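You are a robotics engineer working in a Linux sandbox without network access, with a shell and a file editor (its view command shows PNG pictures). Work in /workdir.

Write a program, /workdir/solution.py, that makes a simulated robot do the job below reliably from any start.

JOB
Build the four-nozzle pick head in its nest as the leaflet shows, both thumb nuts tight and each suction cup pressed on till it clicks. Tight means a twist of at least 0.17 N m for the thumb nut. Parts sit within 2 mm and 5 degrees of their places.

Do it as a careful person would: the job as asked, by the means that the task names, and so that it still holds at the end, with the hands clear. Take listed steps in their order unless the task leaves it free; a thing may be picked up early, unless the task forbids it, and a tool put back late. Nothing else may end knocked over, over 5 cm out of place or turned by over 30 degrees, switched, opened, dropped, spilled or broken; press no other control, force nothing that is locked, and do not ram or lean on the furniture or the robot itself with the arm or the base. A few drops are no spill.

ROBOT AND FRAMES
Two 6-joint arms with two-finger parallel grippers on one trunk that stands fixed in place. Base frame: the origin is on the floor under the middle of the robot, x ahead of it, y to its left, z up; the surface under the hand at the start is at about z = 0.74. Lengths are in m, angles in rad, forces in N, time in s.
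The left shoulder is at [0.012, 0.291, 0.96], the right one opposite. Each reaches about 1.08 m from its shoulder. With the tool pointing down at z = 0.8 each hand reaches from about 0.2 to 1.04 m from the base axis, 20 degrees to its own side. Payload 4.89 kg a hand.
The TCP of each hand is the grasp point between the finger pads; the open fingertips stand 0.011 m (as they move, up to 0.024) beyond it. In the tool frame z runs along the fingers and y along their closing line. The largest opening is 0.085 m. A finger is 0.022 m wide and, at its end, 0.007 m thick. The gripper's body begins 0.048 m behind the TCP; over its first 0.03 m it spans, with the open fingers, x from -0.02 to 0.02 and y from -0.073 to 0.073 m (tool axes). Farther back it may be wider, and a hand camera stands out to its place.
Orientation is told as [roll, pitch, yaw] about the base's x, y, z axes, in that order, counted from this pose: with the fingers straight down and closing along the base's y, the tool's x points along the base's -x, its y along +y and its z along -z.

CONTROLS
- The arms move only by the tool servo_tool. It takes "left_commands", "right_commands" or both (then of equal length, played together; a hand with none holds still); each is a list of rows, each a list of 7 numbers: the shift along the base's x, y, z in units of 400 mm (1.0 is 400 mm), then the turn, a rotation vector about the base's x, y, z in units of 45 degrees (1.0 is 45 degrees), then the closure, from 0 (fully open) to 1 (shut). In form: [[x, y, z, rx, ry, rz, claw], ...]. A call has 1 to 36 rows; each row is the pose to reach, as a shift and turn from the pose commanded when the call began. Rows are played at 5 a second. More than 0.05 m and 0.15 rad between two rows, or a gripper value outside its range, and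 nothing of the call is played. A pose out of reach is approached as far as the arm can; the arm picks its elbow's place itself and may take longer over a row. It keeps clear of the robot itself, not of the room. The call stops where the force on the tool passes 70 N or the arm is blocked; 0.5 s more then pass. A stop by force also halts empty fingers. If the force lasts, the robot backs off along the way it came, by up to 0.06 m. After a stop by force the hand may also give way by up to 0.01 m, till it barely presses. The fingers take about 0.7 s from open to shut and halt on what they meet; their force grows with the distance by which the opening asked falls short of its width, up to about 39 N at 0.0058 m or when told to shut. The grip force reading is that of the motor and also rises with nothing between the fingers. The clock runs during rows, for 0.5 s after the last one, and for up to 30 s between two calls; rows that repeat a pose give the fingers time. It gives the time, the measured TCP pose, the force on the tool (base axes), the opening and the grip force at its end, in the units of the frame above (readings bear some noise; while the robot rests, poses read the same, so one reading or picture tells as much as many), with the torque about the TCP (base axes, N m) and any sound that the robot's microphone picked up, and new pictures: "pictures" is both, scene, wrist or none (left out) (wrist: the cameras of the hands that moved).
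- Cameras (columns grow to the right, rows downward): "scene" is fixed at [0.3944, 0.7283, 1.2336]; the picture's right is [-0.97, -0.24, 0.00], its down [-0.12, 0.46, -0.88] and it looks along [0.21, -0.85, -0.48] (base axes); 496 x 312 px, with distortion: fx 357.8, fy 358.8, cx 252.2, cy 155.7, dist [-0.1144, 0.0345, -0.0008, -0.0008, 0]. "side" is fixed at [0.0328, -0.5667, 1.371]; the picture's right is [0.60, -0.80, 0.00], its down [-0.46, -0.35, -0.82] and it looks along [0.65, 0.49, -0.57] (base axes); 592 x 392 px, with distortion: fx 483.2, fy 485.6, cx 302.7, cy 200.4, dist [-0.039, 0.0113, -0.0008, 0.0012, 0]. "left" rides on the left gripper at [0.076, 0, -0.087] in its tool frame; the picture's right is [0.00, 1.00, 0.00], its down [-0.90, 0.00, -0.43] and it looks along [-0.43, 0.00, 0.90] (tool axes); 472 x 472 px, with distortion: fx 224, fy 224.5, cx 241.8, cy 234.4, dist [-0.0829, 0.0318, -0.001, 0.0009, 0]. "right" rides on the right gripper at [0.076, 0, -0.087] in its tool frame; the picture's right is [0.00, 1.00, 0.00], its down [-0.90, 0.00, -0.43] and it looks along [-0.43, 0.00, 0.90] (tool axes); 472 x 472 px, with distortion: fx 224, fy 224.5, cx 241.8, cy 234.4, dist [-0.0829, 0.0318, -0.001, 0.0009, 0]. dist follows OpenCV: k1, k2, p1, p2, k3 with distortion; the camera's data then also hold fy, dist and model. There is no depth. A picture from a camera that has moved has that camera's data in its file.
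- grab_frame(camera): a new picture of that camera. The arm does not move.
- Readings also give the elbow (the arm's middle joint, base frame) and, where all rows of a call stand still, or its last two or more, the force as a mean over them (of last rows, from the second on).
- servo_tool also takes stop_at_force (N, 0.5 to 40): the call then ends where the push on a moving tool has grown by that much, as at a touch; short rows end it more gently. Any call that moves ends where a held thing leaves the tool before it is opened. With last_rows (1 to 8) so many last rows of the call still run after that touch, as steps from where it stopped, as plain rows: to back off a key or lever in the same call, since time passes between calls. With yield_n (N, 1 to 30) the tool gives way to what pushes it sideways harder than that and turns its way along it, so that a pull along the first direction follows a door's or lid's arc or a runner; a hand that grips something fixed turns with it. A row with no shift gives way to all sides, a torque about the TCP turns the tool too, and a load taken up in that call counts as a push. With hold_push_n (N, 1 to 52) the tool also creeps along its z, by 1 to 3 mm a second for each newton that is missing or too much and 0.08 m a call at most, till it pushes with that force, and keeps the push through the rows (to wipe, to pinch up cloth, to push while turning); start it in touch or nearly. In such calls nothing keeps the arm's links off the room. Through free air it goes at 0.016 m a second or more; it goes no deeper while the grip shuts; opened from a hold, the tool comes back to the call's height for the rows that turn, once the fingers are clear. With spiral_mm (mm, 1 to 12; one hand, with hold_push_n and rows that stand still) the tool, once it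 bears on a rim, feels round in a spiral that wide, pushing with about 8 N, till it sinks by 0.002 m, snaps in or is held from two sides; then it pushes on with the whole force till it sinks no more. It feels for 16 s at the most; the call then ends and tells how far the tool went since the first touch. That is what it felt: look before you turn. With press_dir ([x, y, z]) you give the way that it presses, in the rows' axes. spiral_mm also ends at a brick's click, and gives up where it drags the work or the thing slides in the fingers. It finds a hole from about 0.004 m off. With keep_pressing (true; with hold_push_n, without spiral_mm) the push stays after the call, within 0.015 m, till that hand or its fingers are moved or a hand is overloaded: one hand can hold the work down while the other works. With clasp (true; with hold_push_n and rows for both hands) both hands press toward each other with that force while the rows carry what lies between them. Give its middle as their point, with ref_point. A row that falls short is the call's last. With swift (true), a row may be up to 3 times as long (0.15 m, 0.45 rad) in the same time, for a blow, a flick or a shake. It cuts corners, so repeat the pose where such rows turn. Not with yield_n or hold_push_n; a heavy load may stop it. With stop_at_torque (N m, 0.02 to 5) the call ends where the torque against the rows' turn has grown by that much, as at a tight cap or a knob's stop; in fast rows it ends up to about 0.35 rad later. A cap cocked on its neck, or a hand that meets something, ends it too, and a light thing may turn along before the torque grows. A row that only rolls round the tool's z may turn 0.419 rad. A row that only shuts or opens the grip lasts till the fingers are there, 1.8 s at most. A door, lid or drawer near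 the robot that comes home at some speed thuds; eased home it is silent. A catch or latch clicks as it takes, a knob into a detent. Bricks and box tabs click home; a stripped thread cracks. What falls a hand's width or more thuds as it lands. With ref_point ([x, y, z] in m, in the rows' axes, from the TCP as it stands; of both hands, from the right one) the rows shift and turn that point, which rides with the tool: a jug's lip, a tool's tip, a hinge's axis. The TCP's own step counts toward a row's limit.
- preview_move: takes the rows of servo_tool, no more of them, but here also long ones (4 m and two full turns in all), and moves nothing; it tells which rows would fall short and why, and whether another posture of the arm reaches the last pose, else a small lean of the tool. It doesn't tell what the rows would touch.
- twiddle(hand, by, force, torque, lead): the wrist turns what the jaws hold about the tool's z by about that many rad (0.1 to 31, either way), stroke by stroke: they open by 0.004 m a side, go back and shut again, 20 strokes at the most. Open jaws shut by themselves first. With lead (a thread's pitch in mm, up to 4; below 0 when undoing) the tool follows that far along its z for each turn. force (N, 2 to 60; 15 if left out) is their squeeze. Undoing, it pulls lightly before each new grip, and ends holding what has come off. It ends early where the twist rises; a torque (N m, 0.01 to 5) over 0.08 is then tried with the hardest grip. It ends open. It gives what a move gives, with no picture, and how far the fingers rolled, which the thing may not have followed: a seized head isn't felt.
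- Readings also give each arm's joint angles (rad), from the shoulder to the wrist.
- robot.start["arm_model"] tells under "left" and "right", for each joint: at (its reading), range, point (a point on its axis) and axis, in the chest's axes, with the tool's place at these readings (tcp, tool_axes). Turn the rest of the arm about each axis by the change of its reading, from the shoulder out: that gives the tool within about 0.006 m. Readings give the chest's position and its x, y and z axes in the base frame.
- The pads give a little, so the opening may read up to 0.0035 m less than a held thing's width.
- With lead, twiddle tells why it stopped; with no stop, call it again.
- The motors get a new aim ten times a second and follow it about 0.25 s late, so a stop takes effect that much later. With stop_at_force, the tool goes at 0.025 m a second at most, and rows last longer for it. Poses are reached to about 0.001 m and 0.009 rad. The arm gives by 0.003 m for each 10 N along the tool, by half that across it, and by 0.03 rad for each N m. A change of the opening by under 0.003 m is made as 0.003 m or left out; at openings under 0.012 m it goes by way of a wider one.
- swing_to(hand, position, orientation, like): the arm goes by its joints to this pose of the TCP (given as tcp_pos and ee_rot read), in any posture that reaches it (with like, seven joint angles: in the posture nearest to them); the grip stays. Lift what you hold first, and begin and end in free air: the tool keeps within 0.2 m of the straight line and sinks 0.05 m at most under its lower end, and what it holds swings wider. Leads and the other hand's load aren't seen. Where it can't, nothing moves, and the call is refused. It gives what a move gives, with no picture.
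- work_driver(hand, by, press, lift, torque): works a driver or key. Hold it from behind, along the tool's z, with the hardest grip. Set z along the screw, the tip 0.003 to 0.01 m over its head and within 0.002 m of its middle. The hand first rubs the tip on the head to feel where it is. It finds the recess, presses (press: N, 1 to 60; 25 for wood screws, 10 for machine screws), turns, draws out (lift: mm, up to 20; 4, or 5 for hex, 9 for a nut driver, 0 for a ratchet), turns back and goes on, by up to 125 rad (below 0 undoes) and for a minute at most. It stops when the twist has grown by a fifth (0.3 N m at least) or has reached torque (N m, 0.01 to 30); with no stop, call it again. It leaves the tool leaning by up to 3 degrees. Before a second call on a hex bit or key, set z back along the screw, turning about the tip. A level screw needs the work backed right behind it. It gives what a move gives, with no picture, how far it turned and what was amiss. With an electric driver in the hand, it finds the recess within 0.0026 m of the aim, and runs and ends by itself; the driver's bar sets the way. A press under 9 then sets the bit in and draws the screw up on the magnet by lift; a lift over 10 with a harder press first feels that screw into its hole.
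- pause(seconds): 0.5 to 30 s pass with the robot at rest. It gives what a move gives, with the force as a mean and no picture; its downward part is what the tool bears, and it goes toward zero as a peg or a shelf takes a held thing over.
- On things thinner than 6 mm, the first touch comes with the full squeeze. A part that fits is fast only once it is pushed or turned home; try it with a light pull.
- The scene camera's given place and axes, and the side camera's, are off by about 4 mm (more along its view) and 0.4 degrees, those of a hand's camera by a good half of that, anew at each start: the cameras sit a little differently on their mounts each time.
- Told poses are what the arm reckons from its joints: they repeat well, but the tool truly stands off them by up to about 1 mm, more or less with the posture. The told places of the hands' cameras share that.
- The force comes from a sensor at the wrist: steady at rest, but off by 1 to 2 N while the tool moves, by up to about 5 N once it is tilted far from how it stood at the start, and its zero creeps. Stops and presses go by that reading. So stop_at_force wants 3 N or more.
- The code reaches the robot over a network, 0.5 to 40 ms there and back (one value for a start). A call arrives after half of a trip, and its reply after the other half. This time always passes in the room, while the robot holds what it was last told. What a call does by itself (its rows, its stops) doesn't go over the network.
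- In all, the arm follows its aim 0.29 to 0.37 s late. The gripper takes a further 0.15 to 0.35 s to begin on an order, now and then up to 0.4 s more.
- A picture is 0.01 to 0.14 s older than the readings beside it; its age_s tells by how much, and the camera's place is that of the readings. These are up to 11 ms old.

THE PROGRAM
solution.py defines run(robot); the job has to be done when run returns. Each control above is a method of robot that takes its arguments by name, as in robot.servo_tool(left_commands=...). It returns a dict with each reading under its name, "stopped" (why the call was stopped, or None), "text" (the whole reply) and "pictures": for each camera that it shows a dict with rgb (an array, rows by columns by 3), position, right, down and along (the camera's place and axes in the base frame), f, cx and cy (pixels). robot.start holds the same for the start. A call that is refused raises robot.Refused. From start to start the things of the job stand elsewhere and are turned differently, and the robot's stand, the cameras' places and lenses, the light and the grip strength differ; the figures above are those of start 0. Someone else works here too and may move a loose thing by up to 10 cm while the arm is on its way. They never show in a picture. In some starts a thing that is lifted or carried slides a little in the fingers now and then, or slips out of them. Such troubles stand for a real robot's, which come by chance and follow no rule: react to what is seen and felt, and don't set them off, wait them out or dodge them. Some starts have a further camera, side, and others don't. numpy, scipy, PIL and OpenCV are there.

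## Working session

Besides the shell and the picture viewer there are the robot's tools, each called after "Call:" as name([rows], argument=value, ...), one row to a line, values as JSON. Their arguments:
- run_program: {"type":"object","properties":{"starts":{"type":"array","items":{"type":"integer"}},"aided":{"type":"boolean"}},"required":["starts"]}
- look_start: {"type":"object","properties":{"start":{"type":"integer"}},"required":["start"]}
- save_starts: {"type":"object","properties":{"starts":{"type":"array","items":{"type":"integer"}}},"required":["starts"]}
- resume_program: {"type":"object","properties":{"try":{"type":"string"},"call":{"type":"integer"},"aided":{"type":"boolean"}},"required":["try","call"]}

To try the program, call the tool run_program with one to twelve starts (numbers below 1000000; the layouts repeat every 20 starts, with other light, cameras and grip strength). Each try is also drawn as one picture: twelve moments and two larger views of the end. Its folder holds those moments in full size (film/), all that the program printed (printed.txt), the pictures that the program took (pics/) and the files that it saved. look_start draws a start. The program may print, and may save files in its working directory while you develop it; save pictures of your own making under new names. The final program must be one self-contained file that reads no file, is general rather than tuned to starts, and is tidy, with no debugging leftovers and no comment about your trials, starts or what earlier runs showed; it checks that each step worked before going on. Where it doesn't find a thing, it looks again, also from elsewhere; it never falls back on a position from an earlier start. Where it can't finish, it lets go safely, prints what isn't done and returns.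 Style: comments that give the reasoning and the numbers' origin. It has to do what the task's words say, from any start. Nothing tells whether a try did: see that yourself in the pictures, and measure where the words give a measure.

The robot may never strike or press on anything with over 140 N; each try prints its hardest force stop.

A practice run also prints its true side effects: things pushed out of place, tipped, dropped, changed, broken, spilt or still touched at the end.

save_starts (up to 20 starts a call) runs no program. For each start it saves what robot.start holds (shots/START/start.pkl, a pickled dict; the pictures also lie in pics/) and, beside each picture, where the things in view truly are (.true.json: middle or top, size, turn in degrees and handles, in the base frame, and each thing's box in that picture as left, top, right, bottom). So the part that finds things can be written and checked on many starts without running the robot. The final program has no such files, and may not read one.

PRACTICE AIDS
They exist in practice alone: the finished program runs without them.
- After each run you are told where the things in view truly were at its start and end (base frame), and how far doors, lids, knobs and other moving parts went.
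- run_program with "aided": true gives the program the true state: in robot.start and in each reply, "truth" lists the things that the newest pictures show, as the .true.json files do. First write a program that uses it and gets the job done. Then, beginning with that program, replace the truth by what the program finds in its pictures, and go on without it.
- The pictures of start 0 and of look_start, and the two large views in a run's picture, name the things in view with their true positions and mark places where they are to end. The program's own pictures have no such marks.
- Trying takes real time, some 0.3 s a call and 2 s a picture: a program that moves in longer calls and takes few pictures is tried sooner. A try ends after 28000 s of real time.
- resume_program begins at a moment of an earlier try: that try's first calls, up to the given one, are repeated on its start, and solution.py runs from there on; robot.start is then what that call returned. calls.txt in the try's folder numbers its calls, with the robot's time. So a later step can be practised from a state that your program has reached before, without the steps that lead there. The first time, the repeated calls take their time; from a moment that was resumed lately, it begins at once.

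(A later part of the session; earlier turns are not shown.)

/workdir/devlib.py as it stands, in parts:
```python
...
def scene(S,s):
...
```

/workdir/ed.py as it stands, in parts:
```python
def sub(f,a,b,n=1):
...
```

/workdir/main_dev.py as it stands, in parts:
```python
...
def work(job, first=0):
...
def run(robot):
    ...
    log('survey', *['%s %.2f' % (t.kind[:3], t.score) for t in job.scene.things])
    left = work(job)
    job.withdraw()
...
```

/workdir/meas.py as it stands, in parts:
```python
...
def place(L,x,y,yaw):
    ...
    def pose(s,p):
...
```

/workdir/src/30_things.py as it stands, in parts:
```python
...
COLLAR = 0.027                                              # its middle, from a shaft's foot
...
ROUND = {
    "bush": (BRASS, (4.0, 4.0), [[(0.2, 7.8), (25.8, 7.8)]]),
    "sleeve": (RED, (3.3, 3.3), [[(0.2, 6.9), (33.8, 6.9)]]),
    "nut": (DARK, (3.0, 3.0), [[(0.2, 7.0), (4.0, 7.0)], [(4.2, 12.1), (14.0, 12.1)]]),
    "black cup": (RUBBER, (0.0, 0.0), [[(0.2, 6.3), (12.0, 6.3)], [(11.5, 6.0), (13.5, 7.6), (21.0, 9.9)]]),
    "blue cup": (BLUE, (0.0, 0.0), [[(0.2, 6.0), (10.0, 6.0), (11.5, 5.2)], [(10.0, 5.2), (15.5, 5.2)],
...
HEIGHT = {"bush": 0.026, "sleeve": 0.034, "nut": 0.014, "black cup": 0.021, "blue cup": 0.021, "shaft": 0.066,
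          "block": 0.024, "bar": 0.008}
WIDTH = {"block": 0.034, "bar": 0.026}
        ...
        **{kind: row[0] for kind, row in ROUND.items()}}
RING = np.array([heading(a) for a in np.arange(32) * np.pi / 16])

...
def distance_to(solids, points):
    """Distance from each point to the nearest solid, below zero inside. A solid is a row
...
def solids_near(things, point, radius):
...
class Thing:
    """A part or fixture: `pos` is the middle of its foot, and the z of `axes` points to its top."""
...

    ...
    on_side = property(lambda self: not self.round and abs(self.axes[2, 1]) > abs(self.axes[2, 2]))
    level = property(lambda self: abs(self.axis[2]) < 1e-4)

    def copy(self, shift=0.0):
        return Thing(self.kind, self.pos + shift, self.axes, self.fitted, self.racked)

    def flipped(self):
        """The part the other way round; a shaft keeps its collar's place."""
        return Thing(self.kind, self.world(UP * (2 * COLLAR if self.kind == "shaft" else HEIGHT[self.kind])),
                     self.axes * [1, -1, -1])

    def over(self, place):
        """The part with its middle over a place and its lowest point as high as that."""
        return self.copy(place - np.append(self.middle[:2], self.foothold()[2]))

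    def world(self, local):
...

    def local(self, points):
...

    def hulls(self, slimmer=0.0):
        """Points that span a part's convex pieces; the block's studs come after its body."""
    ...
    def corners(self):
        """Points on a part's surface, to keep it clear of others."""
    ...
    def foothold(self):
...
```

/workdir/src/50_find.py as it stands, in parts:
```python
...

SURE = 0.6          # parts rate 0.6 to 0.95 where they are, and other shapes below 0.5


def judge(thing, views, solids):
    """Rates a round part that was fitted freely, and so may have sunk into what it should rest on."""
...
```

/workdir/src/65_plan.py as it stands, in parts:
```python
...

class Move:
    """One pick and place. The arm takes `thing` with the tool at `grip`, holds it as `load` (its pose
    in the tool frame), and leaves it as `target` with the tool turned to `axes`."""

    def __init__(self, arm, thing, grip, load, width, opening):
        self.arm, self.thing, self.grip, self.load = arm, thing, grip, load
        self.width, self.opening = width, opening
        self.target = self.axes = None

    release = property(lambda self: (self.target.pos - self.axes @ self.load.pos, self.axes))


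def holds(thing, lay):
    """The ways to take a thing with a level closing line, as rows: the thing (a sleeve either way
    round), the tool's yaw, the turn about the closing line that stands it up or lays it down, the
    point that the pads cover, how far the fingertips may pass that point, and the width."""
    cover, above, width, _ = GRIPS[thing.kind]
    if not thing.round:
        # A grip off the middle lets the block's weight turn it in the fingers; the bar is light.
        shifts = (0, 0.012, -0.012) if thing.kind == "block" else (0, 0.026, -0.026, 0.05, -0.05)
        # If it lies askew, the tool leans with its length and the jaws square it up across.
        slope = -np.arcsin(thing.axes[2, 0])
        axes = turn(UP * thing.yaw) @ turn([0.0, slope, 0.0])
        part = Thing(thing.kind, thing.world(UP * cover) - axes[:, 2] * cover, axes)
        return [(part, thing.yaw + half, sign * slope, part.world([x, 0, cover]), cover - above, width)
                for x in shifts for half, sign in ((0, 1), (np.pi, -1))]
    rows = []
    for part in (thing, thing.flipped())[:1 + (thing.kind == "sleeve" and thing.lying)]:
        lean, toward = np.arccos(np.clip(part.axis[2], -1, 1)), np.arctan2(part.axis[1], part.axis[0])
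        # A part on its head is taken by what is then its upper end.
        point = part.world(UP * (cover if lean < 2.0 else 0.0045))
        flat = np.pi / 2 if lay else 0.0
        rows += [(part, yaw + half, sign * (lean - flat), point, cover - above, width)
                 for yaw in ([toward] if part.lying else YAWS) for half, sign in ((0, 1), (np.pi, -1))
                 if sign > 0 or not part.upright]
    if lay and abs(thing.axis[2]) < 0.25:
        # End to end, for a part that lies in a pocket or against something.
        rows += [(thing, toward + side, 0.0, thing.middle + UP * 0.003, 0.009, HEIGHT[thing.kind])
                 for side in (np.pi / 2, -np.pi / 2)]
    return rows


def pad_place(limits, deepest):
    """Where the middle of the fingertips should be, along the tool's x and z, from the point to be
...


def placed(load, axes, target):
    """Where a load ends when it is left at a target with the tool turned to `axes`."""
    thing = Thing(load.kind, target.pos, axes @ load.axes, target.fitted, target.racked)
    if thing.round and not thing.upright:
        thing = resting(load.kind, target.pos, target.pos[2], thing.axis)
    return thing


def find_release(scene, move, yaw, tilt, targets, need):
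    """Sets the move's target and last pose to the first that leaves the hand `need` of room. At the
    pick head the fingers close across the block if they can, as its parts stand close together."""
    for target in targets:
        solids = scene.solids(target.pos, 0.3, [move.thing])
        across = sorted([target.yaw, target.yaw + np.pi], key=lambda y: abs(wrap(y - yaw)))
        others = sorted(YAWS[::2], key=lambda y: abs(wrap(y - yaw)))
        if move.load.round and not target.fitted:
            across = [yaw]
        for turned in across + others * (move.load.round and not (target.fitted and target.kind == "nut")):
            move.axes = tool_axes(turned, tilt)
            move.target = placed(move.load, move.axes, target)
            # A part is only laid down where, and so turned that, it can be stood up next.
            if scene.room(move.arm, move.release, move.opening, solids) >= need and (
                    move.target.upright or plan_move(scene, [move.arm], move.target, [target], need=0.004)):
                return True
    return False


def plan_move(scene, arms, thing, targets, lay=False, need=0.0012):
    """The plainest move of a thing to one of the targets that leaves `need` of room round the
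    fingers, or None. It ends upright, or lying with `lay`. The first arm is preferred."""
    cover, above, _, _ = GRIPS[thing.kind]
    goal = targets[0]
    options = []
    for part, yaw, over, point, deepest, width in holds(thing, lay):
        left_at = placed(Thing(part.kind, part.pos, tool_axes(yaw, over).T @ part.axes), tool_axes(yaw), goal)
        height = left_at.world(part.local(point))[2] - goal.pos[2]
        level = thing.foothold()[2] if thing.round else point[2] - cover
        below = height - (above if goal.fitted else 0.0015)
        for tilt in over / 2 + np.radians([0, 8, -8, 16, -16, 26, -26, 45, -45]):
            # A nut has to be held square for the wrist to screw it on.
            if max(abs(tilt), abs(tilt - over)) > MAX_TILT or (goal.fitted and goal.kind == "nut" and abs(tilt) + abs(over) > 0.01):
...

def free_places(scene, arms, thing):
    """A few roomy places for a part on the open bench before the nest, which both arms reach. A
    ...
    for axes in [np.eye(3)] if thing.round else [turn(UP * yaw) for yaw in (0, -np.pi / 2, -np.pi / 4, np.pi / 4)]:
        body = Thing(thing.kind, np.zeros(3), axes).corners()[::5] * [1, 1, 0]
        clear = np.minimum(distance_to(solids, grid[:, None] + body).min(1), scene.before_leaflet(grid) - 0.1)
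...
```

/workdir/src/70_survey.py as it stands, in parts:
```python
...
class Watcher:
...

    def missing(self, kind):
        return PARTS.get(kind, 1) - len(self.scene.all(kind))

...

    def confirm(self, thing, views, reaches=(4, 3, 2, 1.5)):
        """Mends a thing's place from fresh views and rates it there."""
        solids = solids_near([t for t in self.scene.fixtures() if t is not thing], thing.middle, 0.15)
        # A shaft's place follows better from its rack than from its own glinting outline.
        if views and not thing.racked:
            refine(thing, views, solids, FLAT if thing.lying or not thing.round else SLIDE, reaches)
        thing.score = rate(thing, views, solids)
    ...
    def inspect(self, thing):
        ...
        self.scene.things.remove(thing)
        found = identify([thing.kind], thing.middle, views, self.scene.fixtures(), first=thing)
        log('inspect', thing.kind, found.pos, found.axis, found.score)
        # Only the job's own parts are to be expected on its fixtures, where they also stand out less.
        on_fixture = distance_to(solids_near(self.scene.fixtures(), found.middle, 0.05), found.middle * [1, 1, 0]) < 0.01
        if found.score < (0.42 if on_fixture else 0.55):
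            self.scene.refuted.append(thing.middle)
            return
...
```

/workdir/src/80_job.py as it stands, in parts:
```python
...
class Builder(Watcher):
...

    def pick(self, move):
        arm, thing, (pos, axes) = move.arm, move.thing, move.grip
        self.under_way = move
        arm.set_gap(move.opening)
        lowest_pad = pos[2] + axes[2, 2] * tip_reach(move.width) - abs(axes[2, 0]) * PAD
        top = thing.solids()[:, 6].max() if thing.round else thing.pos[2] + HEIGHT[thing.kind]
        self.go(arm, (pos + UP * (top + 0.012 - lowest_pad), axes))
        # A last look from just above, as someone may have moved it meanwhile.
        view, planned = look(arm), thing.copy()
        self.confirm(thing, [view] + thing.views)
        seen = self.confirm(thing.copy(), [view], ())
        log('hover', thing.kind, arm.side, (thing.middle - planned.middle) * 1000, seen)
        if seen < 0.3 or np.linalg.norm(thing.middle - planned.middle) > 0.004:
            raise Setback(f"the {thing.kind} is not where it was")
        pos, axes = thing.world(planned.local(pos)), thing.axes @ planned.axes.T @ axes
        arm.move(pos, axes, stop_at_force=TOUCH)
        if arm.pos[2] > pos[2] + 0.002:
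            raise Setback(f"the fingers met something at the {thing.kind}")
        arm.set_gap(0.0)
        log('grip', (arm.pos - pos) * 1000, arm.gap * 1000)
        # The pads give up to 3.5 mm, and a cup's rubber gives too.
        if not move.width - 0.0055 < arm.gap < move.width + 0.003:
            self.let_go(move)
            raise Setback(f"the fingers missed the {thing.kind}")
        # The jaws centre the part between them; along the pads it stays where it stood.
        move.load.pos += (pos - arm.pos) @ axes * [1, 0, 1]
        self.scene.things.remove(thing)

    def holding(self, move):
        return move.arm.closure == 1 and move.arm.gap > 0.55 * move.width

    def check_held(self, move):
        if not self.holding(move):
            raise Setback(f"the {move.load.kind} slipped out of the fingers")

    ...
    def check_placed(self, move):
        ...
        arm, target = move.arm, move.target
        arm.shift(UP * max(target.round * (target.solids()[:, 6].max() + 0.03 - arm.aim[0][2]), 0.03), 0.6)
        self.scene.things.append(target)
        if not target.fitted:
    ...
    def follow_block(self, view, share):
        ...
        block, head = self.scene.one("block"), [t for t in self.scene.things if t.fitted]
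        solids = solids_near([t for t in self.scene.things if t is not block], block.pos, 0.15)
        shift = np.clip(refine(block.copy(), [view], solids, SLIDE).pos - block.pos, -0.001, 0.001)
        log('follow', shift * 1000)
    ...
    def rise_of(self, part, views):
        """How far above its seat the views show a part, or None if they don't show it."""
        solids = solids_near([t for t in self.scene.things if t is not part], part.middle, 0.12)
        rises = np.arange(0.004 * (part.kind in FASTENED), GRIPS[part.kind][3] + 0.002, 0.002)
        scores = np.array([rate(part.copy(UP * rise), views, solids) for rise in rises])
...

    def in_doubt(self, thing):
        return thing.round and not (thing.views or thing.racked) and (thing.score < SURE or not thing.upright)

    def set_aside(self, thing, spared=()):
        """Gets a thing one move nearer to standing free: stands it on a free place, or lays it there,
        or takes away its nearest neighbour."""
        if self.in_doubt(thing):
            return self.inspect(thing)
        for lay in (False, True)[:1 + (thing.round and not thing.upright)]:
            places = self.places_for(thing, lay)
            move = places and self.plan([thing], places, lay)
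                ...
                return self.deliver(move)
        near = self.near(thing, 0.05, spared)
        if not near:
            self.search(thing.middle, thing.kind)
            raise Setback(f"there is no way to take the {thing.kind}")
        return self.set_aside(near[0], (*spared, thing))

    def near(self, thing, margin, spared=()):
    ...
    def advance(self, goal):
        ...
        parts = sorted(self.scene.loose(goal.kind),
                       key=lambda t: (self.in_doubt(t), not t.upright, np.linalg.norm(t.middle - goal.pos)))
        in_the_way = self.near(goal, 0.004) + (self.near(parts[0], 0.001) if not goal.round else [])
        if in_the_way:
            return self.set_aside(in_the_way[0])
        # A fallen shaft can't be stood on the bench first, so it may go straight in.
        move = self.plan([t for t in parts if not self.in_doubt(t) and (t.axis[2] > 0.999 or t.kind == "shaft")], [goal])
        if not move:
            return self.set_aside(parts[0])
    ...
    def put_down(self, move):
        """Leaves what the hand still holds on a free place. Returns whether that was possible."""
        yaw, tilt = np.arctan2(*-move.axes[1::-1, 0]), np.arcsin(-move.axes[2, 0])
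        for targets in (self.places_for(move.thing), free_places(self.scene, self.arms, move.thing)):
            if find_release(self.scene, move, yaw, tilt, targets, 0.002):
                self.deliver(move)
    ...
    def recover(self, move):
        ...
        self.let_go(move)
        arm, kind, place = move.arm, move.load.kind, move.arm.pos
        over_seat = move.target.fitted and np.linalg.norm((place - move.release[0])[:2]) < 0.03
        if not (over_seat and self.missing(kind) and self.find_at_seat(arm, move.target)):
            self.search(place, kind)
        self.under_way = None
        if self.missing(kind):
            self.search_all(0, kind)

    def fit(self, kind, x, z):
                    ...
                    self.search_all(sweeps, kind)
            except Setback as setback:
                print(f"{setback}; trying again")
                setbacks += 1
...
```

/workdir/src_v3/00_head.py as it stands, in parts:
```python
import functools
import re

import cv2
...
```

```bash
cd /workdir && grep -h -A1 'hover shaft' runs/014_start2[27]/dev.txt | head -12; python3 - <<'E'
from ed import sub
f='65_plan.py'
s=open('src/'+f).read()
i=s.index('class Move:'); j=s.index('def pad_place(')
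s=s[:i]+'''class Move:
    """One pick and place. The arm takes `thing` with the tool at `grip`, holds it as `load` (its pose
    in the tool frame), and leaves it as `target` with the tool turned to `axes`, leaning by `tilt`."""

    def __init__(self, arm, thing, grip, load, width, opening, tilt):
        self.arm, self.thing, self.grip, self.load = arm, thing, grip, load
        self.width, self.opening, self.tilt = width, opening, tilt
        self.target = self.axes = None

    release = property(lambda self: (self.target.pos - self.axes @ self.load.pos, self.axes))


def way_out(axes):
    """The steepest way up for open fingers that doesn't brush what is between them."""
    return unit(UP - axes[:, 1] * axes[2, 1])


def flat_holds(thing):
    """The ways to take the block or the bar, reckoned as if it lay level across; see holds."""
    cover, above, width, _ = GRIPS[thing.kind]
    slope = -np.arcsin(thing.axes[2, 0])
    lengthwise = turn(UP * thing.yaw) @ turn([0.0, slope, 0.0])
    axes = lengthwise @ turn([thing.on_side * np.copysign(np.pi / 2, thing.axes[2, 1]), 0.0, 0.0])
    part = Thing(thing.kind, thing.middle - axes[:, 2] * HEIGHT[thing.kind] / 2, axes)
    high, deepest = cover - HEIGHT[thing.kind] / 2, cover - above
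    if thing.on_side:
        high, deepest, width = width / 2 - 0.004, 0.005, HEIGHT[thing.kind]
    # A grip off the middle lets the block's weight turn it in the fingers; the bar is light.
    shifts = (0, 0.012, -0.012) if thing.kind == "block" else (0, 0.026, -0.026, 0.05, -0.05, 0.075, -0.075)
    return [(part, thing.yaw + half, sign * slope, part.middle + lengthwise @ [x, 0, high], deepest, width)
            for x in shifts for half, sign in ((0, 1), (np.pi, -1))]


def holds(thing, lay):
    """The ways to take a round part with a level closing line, as rows: the part (a sleeve either way
    round), the tool's yaw, the turn about the closing line that stands it up or lays it down, the
    point that the pads cover, how far the fingertips may pass that point, and the width."""
    cover, above, width, _ = GRIPS[thing.kind]
    rows = []
    for part in (thing, thing.flipped())[:1 + (thing.kind == "sleeve" and thing.lying)]:
        lean = np.arccos(np.clip(part.axis[2], -1, 1))
        # A part on its head is taken by what is then its upper end.
        points = [(part.world(UP * (cover if lean < 2.0 or thing.kind == "shaft" else 0.0045)), width)]
        if lay and thing.kind == "shaft":
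            points += [(part.world(UP * COLLAR), 0.015), (part.world(UP * 0.008), width)]
        rows += [(part, yaw + half, sign * (lean - lay * np.pi / 2), point, cover - above, across)
                 for point, across in points for yaw in ([part.course] if part.lying else YAWS)
                 for half, sign in ((0, 1), (np.pi, -1)) if sign > 0 or not part.upright]
    if lay and abs(thing.axis[2]) < 0.25:
        # End to end, for a part that lies in a pocket or against something.
        rows += [(thing, yaw, 0.0, thing.middle + UP * 0.003 + aside * heading(yaw), 0.009, HEIGHT[thing.kind])
                 for yaw in thing.course + np.array([0.5, -0.5]) * np.pi for aside in (0, 0.006, -0.006)]
    return rows


'''+s[j:]
i=s.index('def placed('); j=s.index('def free_places(')
s=s[:i]+'''def placed(load, axes, target):
    """Where a load ends when it is left at a target with the tool turned to `axes`."""
    thing = Thing(load.kind, target.pos, axes @ load.axes, target.fitted, target.racked)
    return thing if thing.upright else thing.over(target.pos)


def find_release(scene, move, yaw, targets, need):
    """Sets the move's target and last pose to the first that leaves the hand `need` of room. At the
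    pick head the fingers close across the block if they can, as its parts stand close together."""
    load = move.load
    for target in targets:
        solids = scene.solids(target.pos, 0.3, [move.thing])
        across = sorted([target.yaw, target.yaw + np.pi], key=lambda y: abs(wrap(y - yaw)))
        others = sorted(YAWS[::2], key=lambda y: abs(wrap(y - yaw)))
        if load.round and not target.fitted:
            across = [yaw]
        for turned in across + others * (load.round and not (target.fitted and target.kind == "nut")):
            move.axes = tool_axes(turned, move.tilt)
            if move.thing.on_side:
                # It is rolled 13 degrees past its balance, so that it tips onto its foot when let go.
                roll = np.arctan(HEIGHT[load.kind] / WIDTH[load.kind]) + 0.23
                move.axes = turn(unit(swing_onto(move.axes @ load.axis, UP)) * roll) @ move.axes
            move.target = placed(load, move.axes, target)
            # A round part is only laid down where, and so turned that, it can be stood up next.
            if scene.room(move.arm, move.release, move.opening, solids) >= need and (
                    move.target.upright or not load.round or plan_move(scene, [move.arm], move.target, [target], need=0.004)):
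                return True
    return False


def plan_move(scene, arms, thing, targets, lay=False, need=0.0012):
    """The plainest move of a thing to one of the targets that leaves `need` of room round the
    fingers, or None. It ends upright, or lying with `lay`. The first arm is preferred."""
    above, goal, level = GRIPS[thing.kind][1], targets[0], thing.foothold()[2]
    options = []
    for part, yaw, over, point, deepest, width in holds(thing, lay) if thing.round else flat_holds(thing):
        left_at = placed(Thing(part.kind, part.pos, tool_axes(yaw, over).T @ part.axes), tool_axes(yaw), goal)
        below = left_at.world(part.local(point))[2] - goal.pos[2] - (above if goal.fitted else 0.0015)
        off_middle = np.hypot(*part.local(point)[:2])
        for tilt in over / 2 + np.radians([0, 8, -8, 16, -16, 26, -26, 45, -45]):
            # A nut has to be held square for the wrist to screw it on.
            askew = off_middle > 0.06 or (goal.kind == "nut" and abs(tilt) + abs(over) > 0.01)
            if max(abs(tilt), abs(tilt - over)) > MAX_TILT or (goal.fitted and askew):
                continue
            for lift in (0.0015, 0.0045, 0.0072):
                tip, inside = pad_place([(tilt, point[2] - level - lift), (tilt - over, below)], deepest)
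                if inside > 0.0022:
                    turned = abs(wrap(yaw - goal.yaw, np.pi)) if goal.fitted else abs(wrap(yaw))
                    cost = 3 * abs(tilt - over / 2) + 30 * lift - 400 * min(inside, 0.004) + 0.2 * turned + 20 * off_middle
                    options += [(cost + 0.4 * k + 0.05 * abs(wrap(yaw - np.arctan2(*-arm.aim_axes[1::-1, 0]))),
                                 arm, part, yaw, tilt, over, point, tip, width) for k, arm in enumerate(arms)]
    solids, tried, dead_ends = scene.solids(thing.middle, 0.3, [thing]), set(), set()
    for _, arm, part, yaw, tilt, over, point, tip, width in sorted(options, key=lambda option: option[0]):
        axes = tool_axes(yaw, tilt)
        pos = point + axes @ (tip - UP * tip_reach(width))
        load = Thing(part.kind, (part.pos - pos) @ axes, axes.T @ part.axes)
        held = (arm.side, *np.round(load.pos, 4), round(tilt - over, 2))
        if held in dead_ends or (held, yaw) in tried:
            continue
        tried.add((held, yaw))
        if not thing.round:
            pos, axes = carried((pos, axes), part, thing)
        for opening in (width + 0.010, width + 0.006):
            if scene.room(arm, (pos, axes), opening, solids) >= need:
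                move = Move(arm, thing, (pos, axes), load, width, opening, tilt - over)
                if find_release(scene, move, yaw, targets, min(need, 0.002)):
                    return move
                dead_ends.add(held)
                break
    return None


def carried(pose, old, new):
    """A tool pose that keeps its place on a thing as that goes from `old` to `new`."""
    return new.world(old.local(pose[0])), new.axes @ old.axes.T @ pose[1]


def plan_shove(scene, arms, thing):
    """For a thing that no grip has room at: an arm, and the first and last pose for its shut fingers
    to push the thing to where it lies more freely. Other small parts may be pushed along."""
    every = scene.solids(thing.middle, 0.4, [thing])
    fixed = scene.solids(thing.middle, 0.4, [thing] + [t for t in scene.loose(*ROUND) if not t.racked])
    body, options = thing.corners() + UP * 0.0025, []
    for course in YAWS + (thing.course if thing.round else thing.yaw):
        for length in (0.02, 0.045, 0.09):
            path = body + heading(course) * np.linspace(0.005, length, 8)[:, None, None]
            if distance_to(fixed, path).min() > -0.0005 and scene.before_leaflet(path).min() > 0.03:
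                room = np.minimum(distance_to(every, path[-1]), 0.025).mean()
                options.append((room - 0.05 * length, course, length))
    for _, course, length in sorted(options, reverse=True):
        way, across = heading(course), heading(course + np.pi / 2)
        for aside, arm, yaw in itertools.product((0, 0.006, -0.006), arms, course + np.arange(4) * np.pi / 2):
            track = body[np.abs((body - thing.middle) @ across - aside) < PAD] - thing.middle
            start = thing.middle + across * aside + way * (np.min(track @ way) - PAD - 0.004) + UP * (tip_reach(0) - 0.002)
            poses = [(start + way * k * (length + 0.004), tool_axes(yaw)) for k in (0, 0.5, 1)]
            if all(scene.room(arm, pose, 0.0, solids) > 0.0005 for pose, solids in zip(poses, (every, fixed, fixed))):
                return arm, poses[0], poses[-1]
    return None


'''+s[j:]
open('src/'+f,'w').write(s)
sub('00_head.py','import functools\n','import functools\nimport itertools\n')
sub(f,"body = Thing(thing.kind, np.zeros(3), axes).corners()[::5] * [1, 1, 0]","body = Thing(thing.kind, np.zeros(3), axes).corners()[::5] * [1.08, 1, 0]")

f='80_job.py'
s=open('src/'+f).read()
i=s.index('    def pick(self'); j=s.index('    def holding(')
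s=s[:i]+'''    def pick(self, move):
        arm, thing, (pos, axes) = move.arm, move.thing, move.grip
        self.under_way = move
        arm.set_gap(move.opening)
        out, tips = way_out(axes), pos + axes[:, 2] * tip_reach(move.width)
        body = np.vstack(thing.hulls()[:None if thing.round else 1]) - tips
        depth = np.max(body[np.abs(body @ axes[:, 0]) < 0.04] @ out) + abs(axes[:, 0] @ out) * PAD
        self.go(arm, (pos + out * (depth + 0.012), axes))
        # A last look from just above, as someone may have moved it meanwhile.
        view, planned = look(arm), thing.copy()
        if len(visible_outline(thing, view, self.around(thing))[0]) > 20:
            self.confirm(thing, [view] + thing.views)
            seen = self.confirm(thing.copy(), [view], ())
            log('hover', thing.kind, arm.side, (thing.middle - planned.middle) * 1000, seen)
            if seen < min(0.3, 0.5 * planned.score) or np.linalg.norm(thing.middle - planned.middle) > 0.004:
                raise Setback(f"the {thing.kind} is not where it was")
        pos, axes = carried((pos, axes), planned, thing)
        arm.move(pos, axes, stop_at_force=TOUCH)
        if arm.pos[2] > pos[2] + 0.002:
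            raise Setback(f"the fingers met something at the {thing.kind}")
        arm.set_gap(0.0)
        log('grip', thing.kind, (arm.pos - pos) * 1000, arm.gap * 1000)
        # The pads give up to 3.5 mm, and a cup's rubber gives too.
        if not move.width - 0.0055 < arm.gap < move.width + 0.003:
            if arm.gap < 0.002:
                self.scene.things.remove(thing)
                self.scene.refuted.append(thing.middle)
            self.let_go(move)
            raise Setback(f"the fingers missed the {thing.kind}")
        # The jaws centre the part between them; along the pads it stays where it stood.
        move.load.pos += (pos - arm.pos) @ axes * [1, 0, 1]
        self.scene.things.remove(thing)

'''+s[j:]
open('src/'+f,'w').write(s)
sub('30_things.py','''        return Thing(self.kind, self.pos + shift, self.axes, self.fitted, self.racked)
''','''        twin = Thing(self.kind, self.pos + shift, self.axes, self.fitted, self.racked)
        twin.score = self.score
        return twin
''')
sub(f,'''        arm.shift(UP * max(target.round * (target.solids()[:, 6].max() + 0.03 - arm.aim[0][2]), 0.03), 0.6)
''','''        lift = max(target.round * (target.solids()[:, 6].max() + 0.03 - arm.aim[0][2]), 0.03)
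        arm.shift(way_out(move.axes) * lift, 0.6)
''')
sub(f,'''        solids = solids_near([t for t in self.scene.things if t is not block], block.pos, 0.15)
        shift = np.clip(refine(block.copy(), [view], solids, SLIDE).pos''','''        shift = np.clip(refine(block.copy(), [view], self.around(block), SLIDE).pos''')
sub(f,'''        solids = solids_near([t for t in self.scene.things if t is not part], part.middle, 0.12)
''','''        solids = self.around(part)
''')
sub(f,'''    def in_doubt(self, thing):
        return thing.round and not (thing.views or thing.racked) and (thing.score < SURE or not thing.upright)

''','')
sub(f,'''        or takes away its nearest neighbour."""
        if self.in_doubt(thing):
            return self.inspect(thing)
        for lay in (False, True)[:1 + (thing.round and not thing.upright)]:
''','''        or takes away its nearest neighbour, or pushes it clear."""
        if thing.in_doubt:
            return self.inspect(thing)
        for lay in [False] * (thing.kind != "shaft" or thing.ready) + [True] * (thing.round and not thing.upright):
''')
sub(f,'''        near = self.near(thing, 0.05, spared)
        if not near:
            self.search(thing.middle, thing.kind)
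            raise Setback(f"there is no way to take the {thing.kind}")
        return self.set_aside(near[0], (*spared, thing))
''','''        near = self.near(thing, 0.04, spared)
        if near:
            return self.set_aside(near[0], (*spared, thing))
        return self.shove(spared[0] if spared else thing)

    def shove(self, thing):
        plan = plan_shove(self.scene, self.arms_for(thing.middle), thing)
        if plan:
            arm, start, end = plan
            log('SHOVE', thing.kind, thing.middle, start[0], end[0])
            arm.set_gap(0.0)
            self.go(arm, (start[0] + UP * 0.03, start[1]))
            if not arm.move(*start, stop_at_force=TOUCH):
                arm.move(*end, stop_at_force=2 * TOUCH)
            arm.shift(0.003 * unit(start[0] - end[0]))
        self.scene.things.remove(thing)
        self.search(thing.middle, thing.kind)
        raise Setback(f"there was no room to take the {thing.kind}")
''')
sub(f,'''                       key=lambda t: (self.in_doubt(t), not t.upright, np.linalg.norm(t.middle - goal.pos)))
        in_the_way = self.near(goal, 0.004) + (self.near(parts[0], 0.001) if not goal.round else [])
        if in_the_way:
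            return self.set_aside(in_the_way[0])
        # A fallen shaft can't be stood on the bench first, so it may go straight in.
        move = self.plan([t for t in parts if not self.in_doubt(t) and (t.axis[2] > 0.999 or t.kind == "shaft")], [goal])
''','''                       key=lambda t: (t.in_doubt, not t.upright, np.linalg.norm(t.middle - goal.pos)))
        riders = [t for t in self.near(parts[0], -0.002) if not goal.round and t.foothold()[2] > parts[0].middle[2]]
        in_the_way = self.near(goal, 0.004) + riders
        if in_the_way:
            return self.set_aside(in_the_way[0])
        move = self.plan([t for t in parts if t.ready and not t.in_doubt], [goal])
''')
sub(f,'''        yaw, tilt = np.arctan2(*-move.axes[1::-1, 0]), np.arcsin(-move.axes[2, 0])
''','''        yaw = np.arctan2(*-move.axes[1::-1, 0])
''')
sub(f,'find_release(self.scene, move, yaw, tilt, targets, 0.002)','find_release(self.scene, move, yaw, targets, 0.002)')
sub(f,'''        arm, kind, place = move.arm, move.load.kind, move.arm.pos
        over_seat = move.target.fitted and np.linalg.norm((place - move.release[0])[:2]) < 0.03
        if not (over_seat and self.missing(kind) and self.find_at_seat(arm, move.target)):
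            self.search(place, kind)
        self.under_way = None
''','''        arm, kind, place = move.arm, move.load.kind, move.arm.pos
        over_seat = move.target.fitted and np.linalg.norm((place - move.release[0])[:2]) < 0.03
        if not (over_seat and self.missing(kind) and self.find_at_seat(arm, move.target)):
            # The hand stops some way past where it lost the part.
            back = move.grip[0] - place
            self.search(place + unit(back) * min(0.07, np.linalg.norm(back) / 2), kind)
        self.under_way = None
''')
sub(f,'''            except Setback as setback:
                print(f"{setback}; trying again")''','''            except Setback as setback:
                print(f"{setback}; trying again")''')
sub('30_things.py','''    level = property(lambda self: abs(self.axis[2]) < 1e-4)
''','''    level = property(lambda self: abs(self.axis[2]) < 1e-4)

    @property
    def ready(self):
        """Whether its stance is known well enough to fit it from there. A fallen shaft can't be stood
        on the bench first, so lying level has to do."""
        return self.axis[2] > 0.999 or (self.kind == "shaft" and self.level)

    @property
    def in_doubt(self):
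        """Whether a small part needs a closer look before it is taken."""
        return self.round and not (self.views or self.racked) and (self.score < SURE or not self.upright)
''')
sub('50_find.py','''SURE = 0.6          # parts rate 0.6 to 0.95 where they are, and other shapes below 0.5


''','')
sub('30_things.py','''RING = np''','''SURE = 0.6          # pictures rate a part 0.6 to 0.95 where it is, and other shapes below 0.5
RING = np''')

f='70_survey.py'
sub(f,'''    def confirm(self, thing, views, reaches=(4, 3, 2, 1.5)):
        """Mends a thing's place from fresh views and rates it there."""
        solids = solids_near([t for t in self.scene.fixtures() if t is not thing], thing.middle, 0.15)
        # A shaft's place follows better from its rack than from its own glinting outline.
        if views and not thing.racked:
''','''    def around(self, thing):
        """The solids that may hide a thing."""
        others = [t for t in self.scene.things if t.kind != thing.kind or np.linalg.norm(t.middle - thing.middle) > 0.006]
        return solids_near(others, thing.middle, 0.08 if thing.round else 0.15)

    def confirm(self, thing, views, reaches=(4, 3, 2, 1.5)):
        """Mends a thing's place from fresh views and rates it there."""
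        solids = self.around(thing)
        # A shaft's place follows better from its rack than from its own glinting outline.
        if not thing.racked:
''')
sub(f,'''        found = identify([thing.kind], thing.middle, views, self.scene.fixtures(), first=thing)
''','''        if thing.kind == "shaft" and thing.lying:
            found = identify_shaft(thing.middle, thing.course, views, self.scene.fixtures())
        else:
            found = identify([thing.kind], thing.middle, views, self.scene.fixtures(), first=thing)
''')
sub(f,'''        if found.score < (0.42 if on_fixture else 0.55):
''','''        if found.score < (0.33 if on_fixture else 0.45 if found.kind == "shaft" else 0.55):
''')
sub(f,'''    def missing(self, kind):''','''    def complete_stock(self):
        """Makes sure of every part before the block covers the nest, where a dark one may hide."""
        for attempt in (1, 2, 3):
            for thing in self.scene.loose(*PARTS):
                if thing.in_doubt and thing.score < SURE:
                    self.inspect(thing)
            lacking = [kind for kind in (*PARTS, *FLAT_PARTS) if self.missing(kind)]
            if not lacking or attempt == 3:
                return
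            self.search_all(attempt, lacking[0])

    def missing(self, kind):''')
sub('./main_dev.py','''    left = work(job)''','''    job.complete_stock()
    left = work(job)''')
E
cat t8.py; cat t15.py
```

```text
#162 30s hover shaft left [0 0 0] 0.563
#164 30s grip [0.406 -0.108 0.609] 8.2
--
#172 30s hover shaft left [0 0 0] 0.412
#174 30s grip [-0.341 -0.092 0.209] 8.2
--
#182 30s hover shaft left [0 0 0] 0.5
#184 30s grip [-0.389 0.324 -0.591] 8.2
--
#192 30s hover shaft left [0 0 0] 0.546
#194 30s grip [-0.136 0.04 0.409] 8.2
# offline planner test: walk through the job on the surveyed scenes with ideal execution
from devlib import *
import sys,time
S=lib(); S.log=lambda *a:None; S.keep=lambda j:0
for s in map(int,sys.argv[1:]):
    link,arms,views,known=scene(S,s); leaf=known.pop()
    job=S.Builder(link.robot); job.link=link; job.arms=list(arms.values()); sc=job.scene; sc.leaflet=leaf; sc.things=known
    x=known[0].pos[0]; job.area=np.array([x-0.38,-0.56]),np.array([x+0.24,0.52])
    t0=time.time(); job.take_stock(views,*job.area); sc.note_strangers(S.Mosaic(views,S.BENCH+0.01,(x-0.38,-0.7),(x+0.3,0.6))); t1=time.time()
    out=[]
    def insp(t): t.views=[1]
    def pick(m): sc.things.remove(m.thing)
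    def deliver(m):
        m.target.score=1; sc.things.append(m.target); t1=np.degrees(np.arcsin(-m.grip[1][2,0])); t2=np.degrees(np.arcsin(-m.axes[2,0]))
        out.append('%s%s:%s%s%s'%('' if m.target.fitted else '*',m.thing.kind[:3],m.arm.side[0],'(%d>%d%s)'%(round(t1),round(t2),'' if m.target.upright else ' lay w%d'%(m.width*1000)) if abs(t1)+abs(t2)>1 or not m.target.upright else '','!' if m.opening-m.width<0.008 else ''))
    def search(*a): raise SystemExit('search '+str(out))
    job.inspect,job.pick,job.deliver,job.search,job.search_all=insp,pick,deliver,search,search
    try: r=[k for k,st in enumerate(S.STEPS) if not job.fit(*st)]
    except SystemExit as e: r=e
    print(s,len(sc.things),'%.0f+%.0fs'%(t1-t0,time.time()-t1),r,' '.join(out))
# replays a run's log through the present code as far as the survey; reports memory and what it finds
from devlib import *
import sys,time,resource
S=lib(); S.log=lambda *a:None
class Rob:
    def __init__(s,run):
        s.f=open(f'/workdir/runs/{run}/log.pkl','rb'); s.start=pickle.load(s.f)[2]
    def __getattr__(s,n):
        def f(**kw):
            m,k,o=pickle.load(s.f); assert m==n,(m,n); return o
        return f
for run in sys.argv[1:]:
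    t=time.process_time(); job=S.Builder(Rob(run)); job.survey()
    print(run,'%.0fs %dMB'%(time.process_time()-t,resource.getrusage(0).ru_maxrss/1024),' '.join('%s%s%.2f'%(t.kind[:3],'~'*int(not t.upright),t.score) for t in job.scene.things))
```

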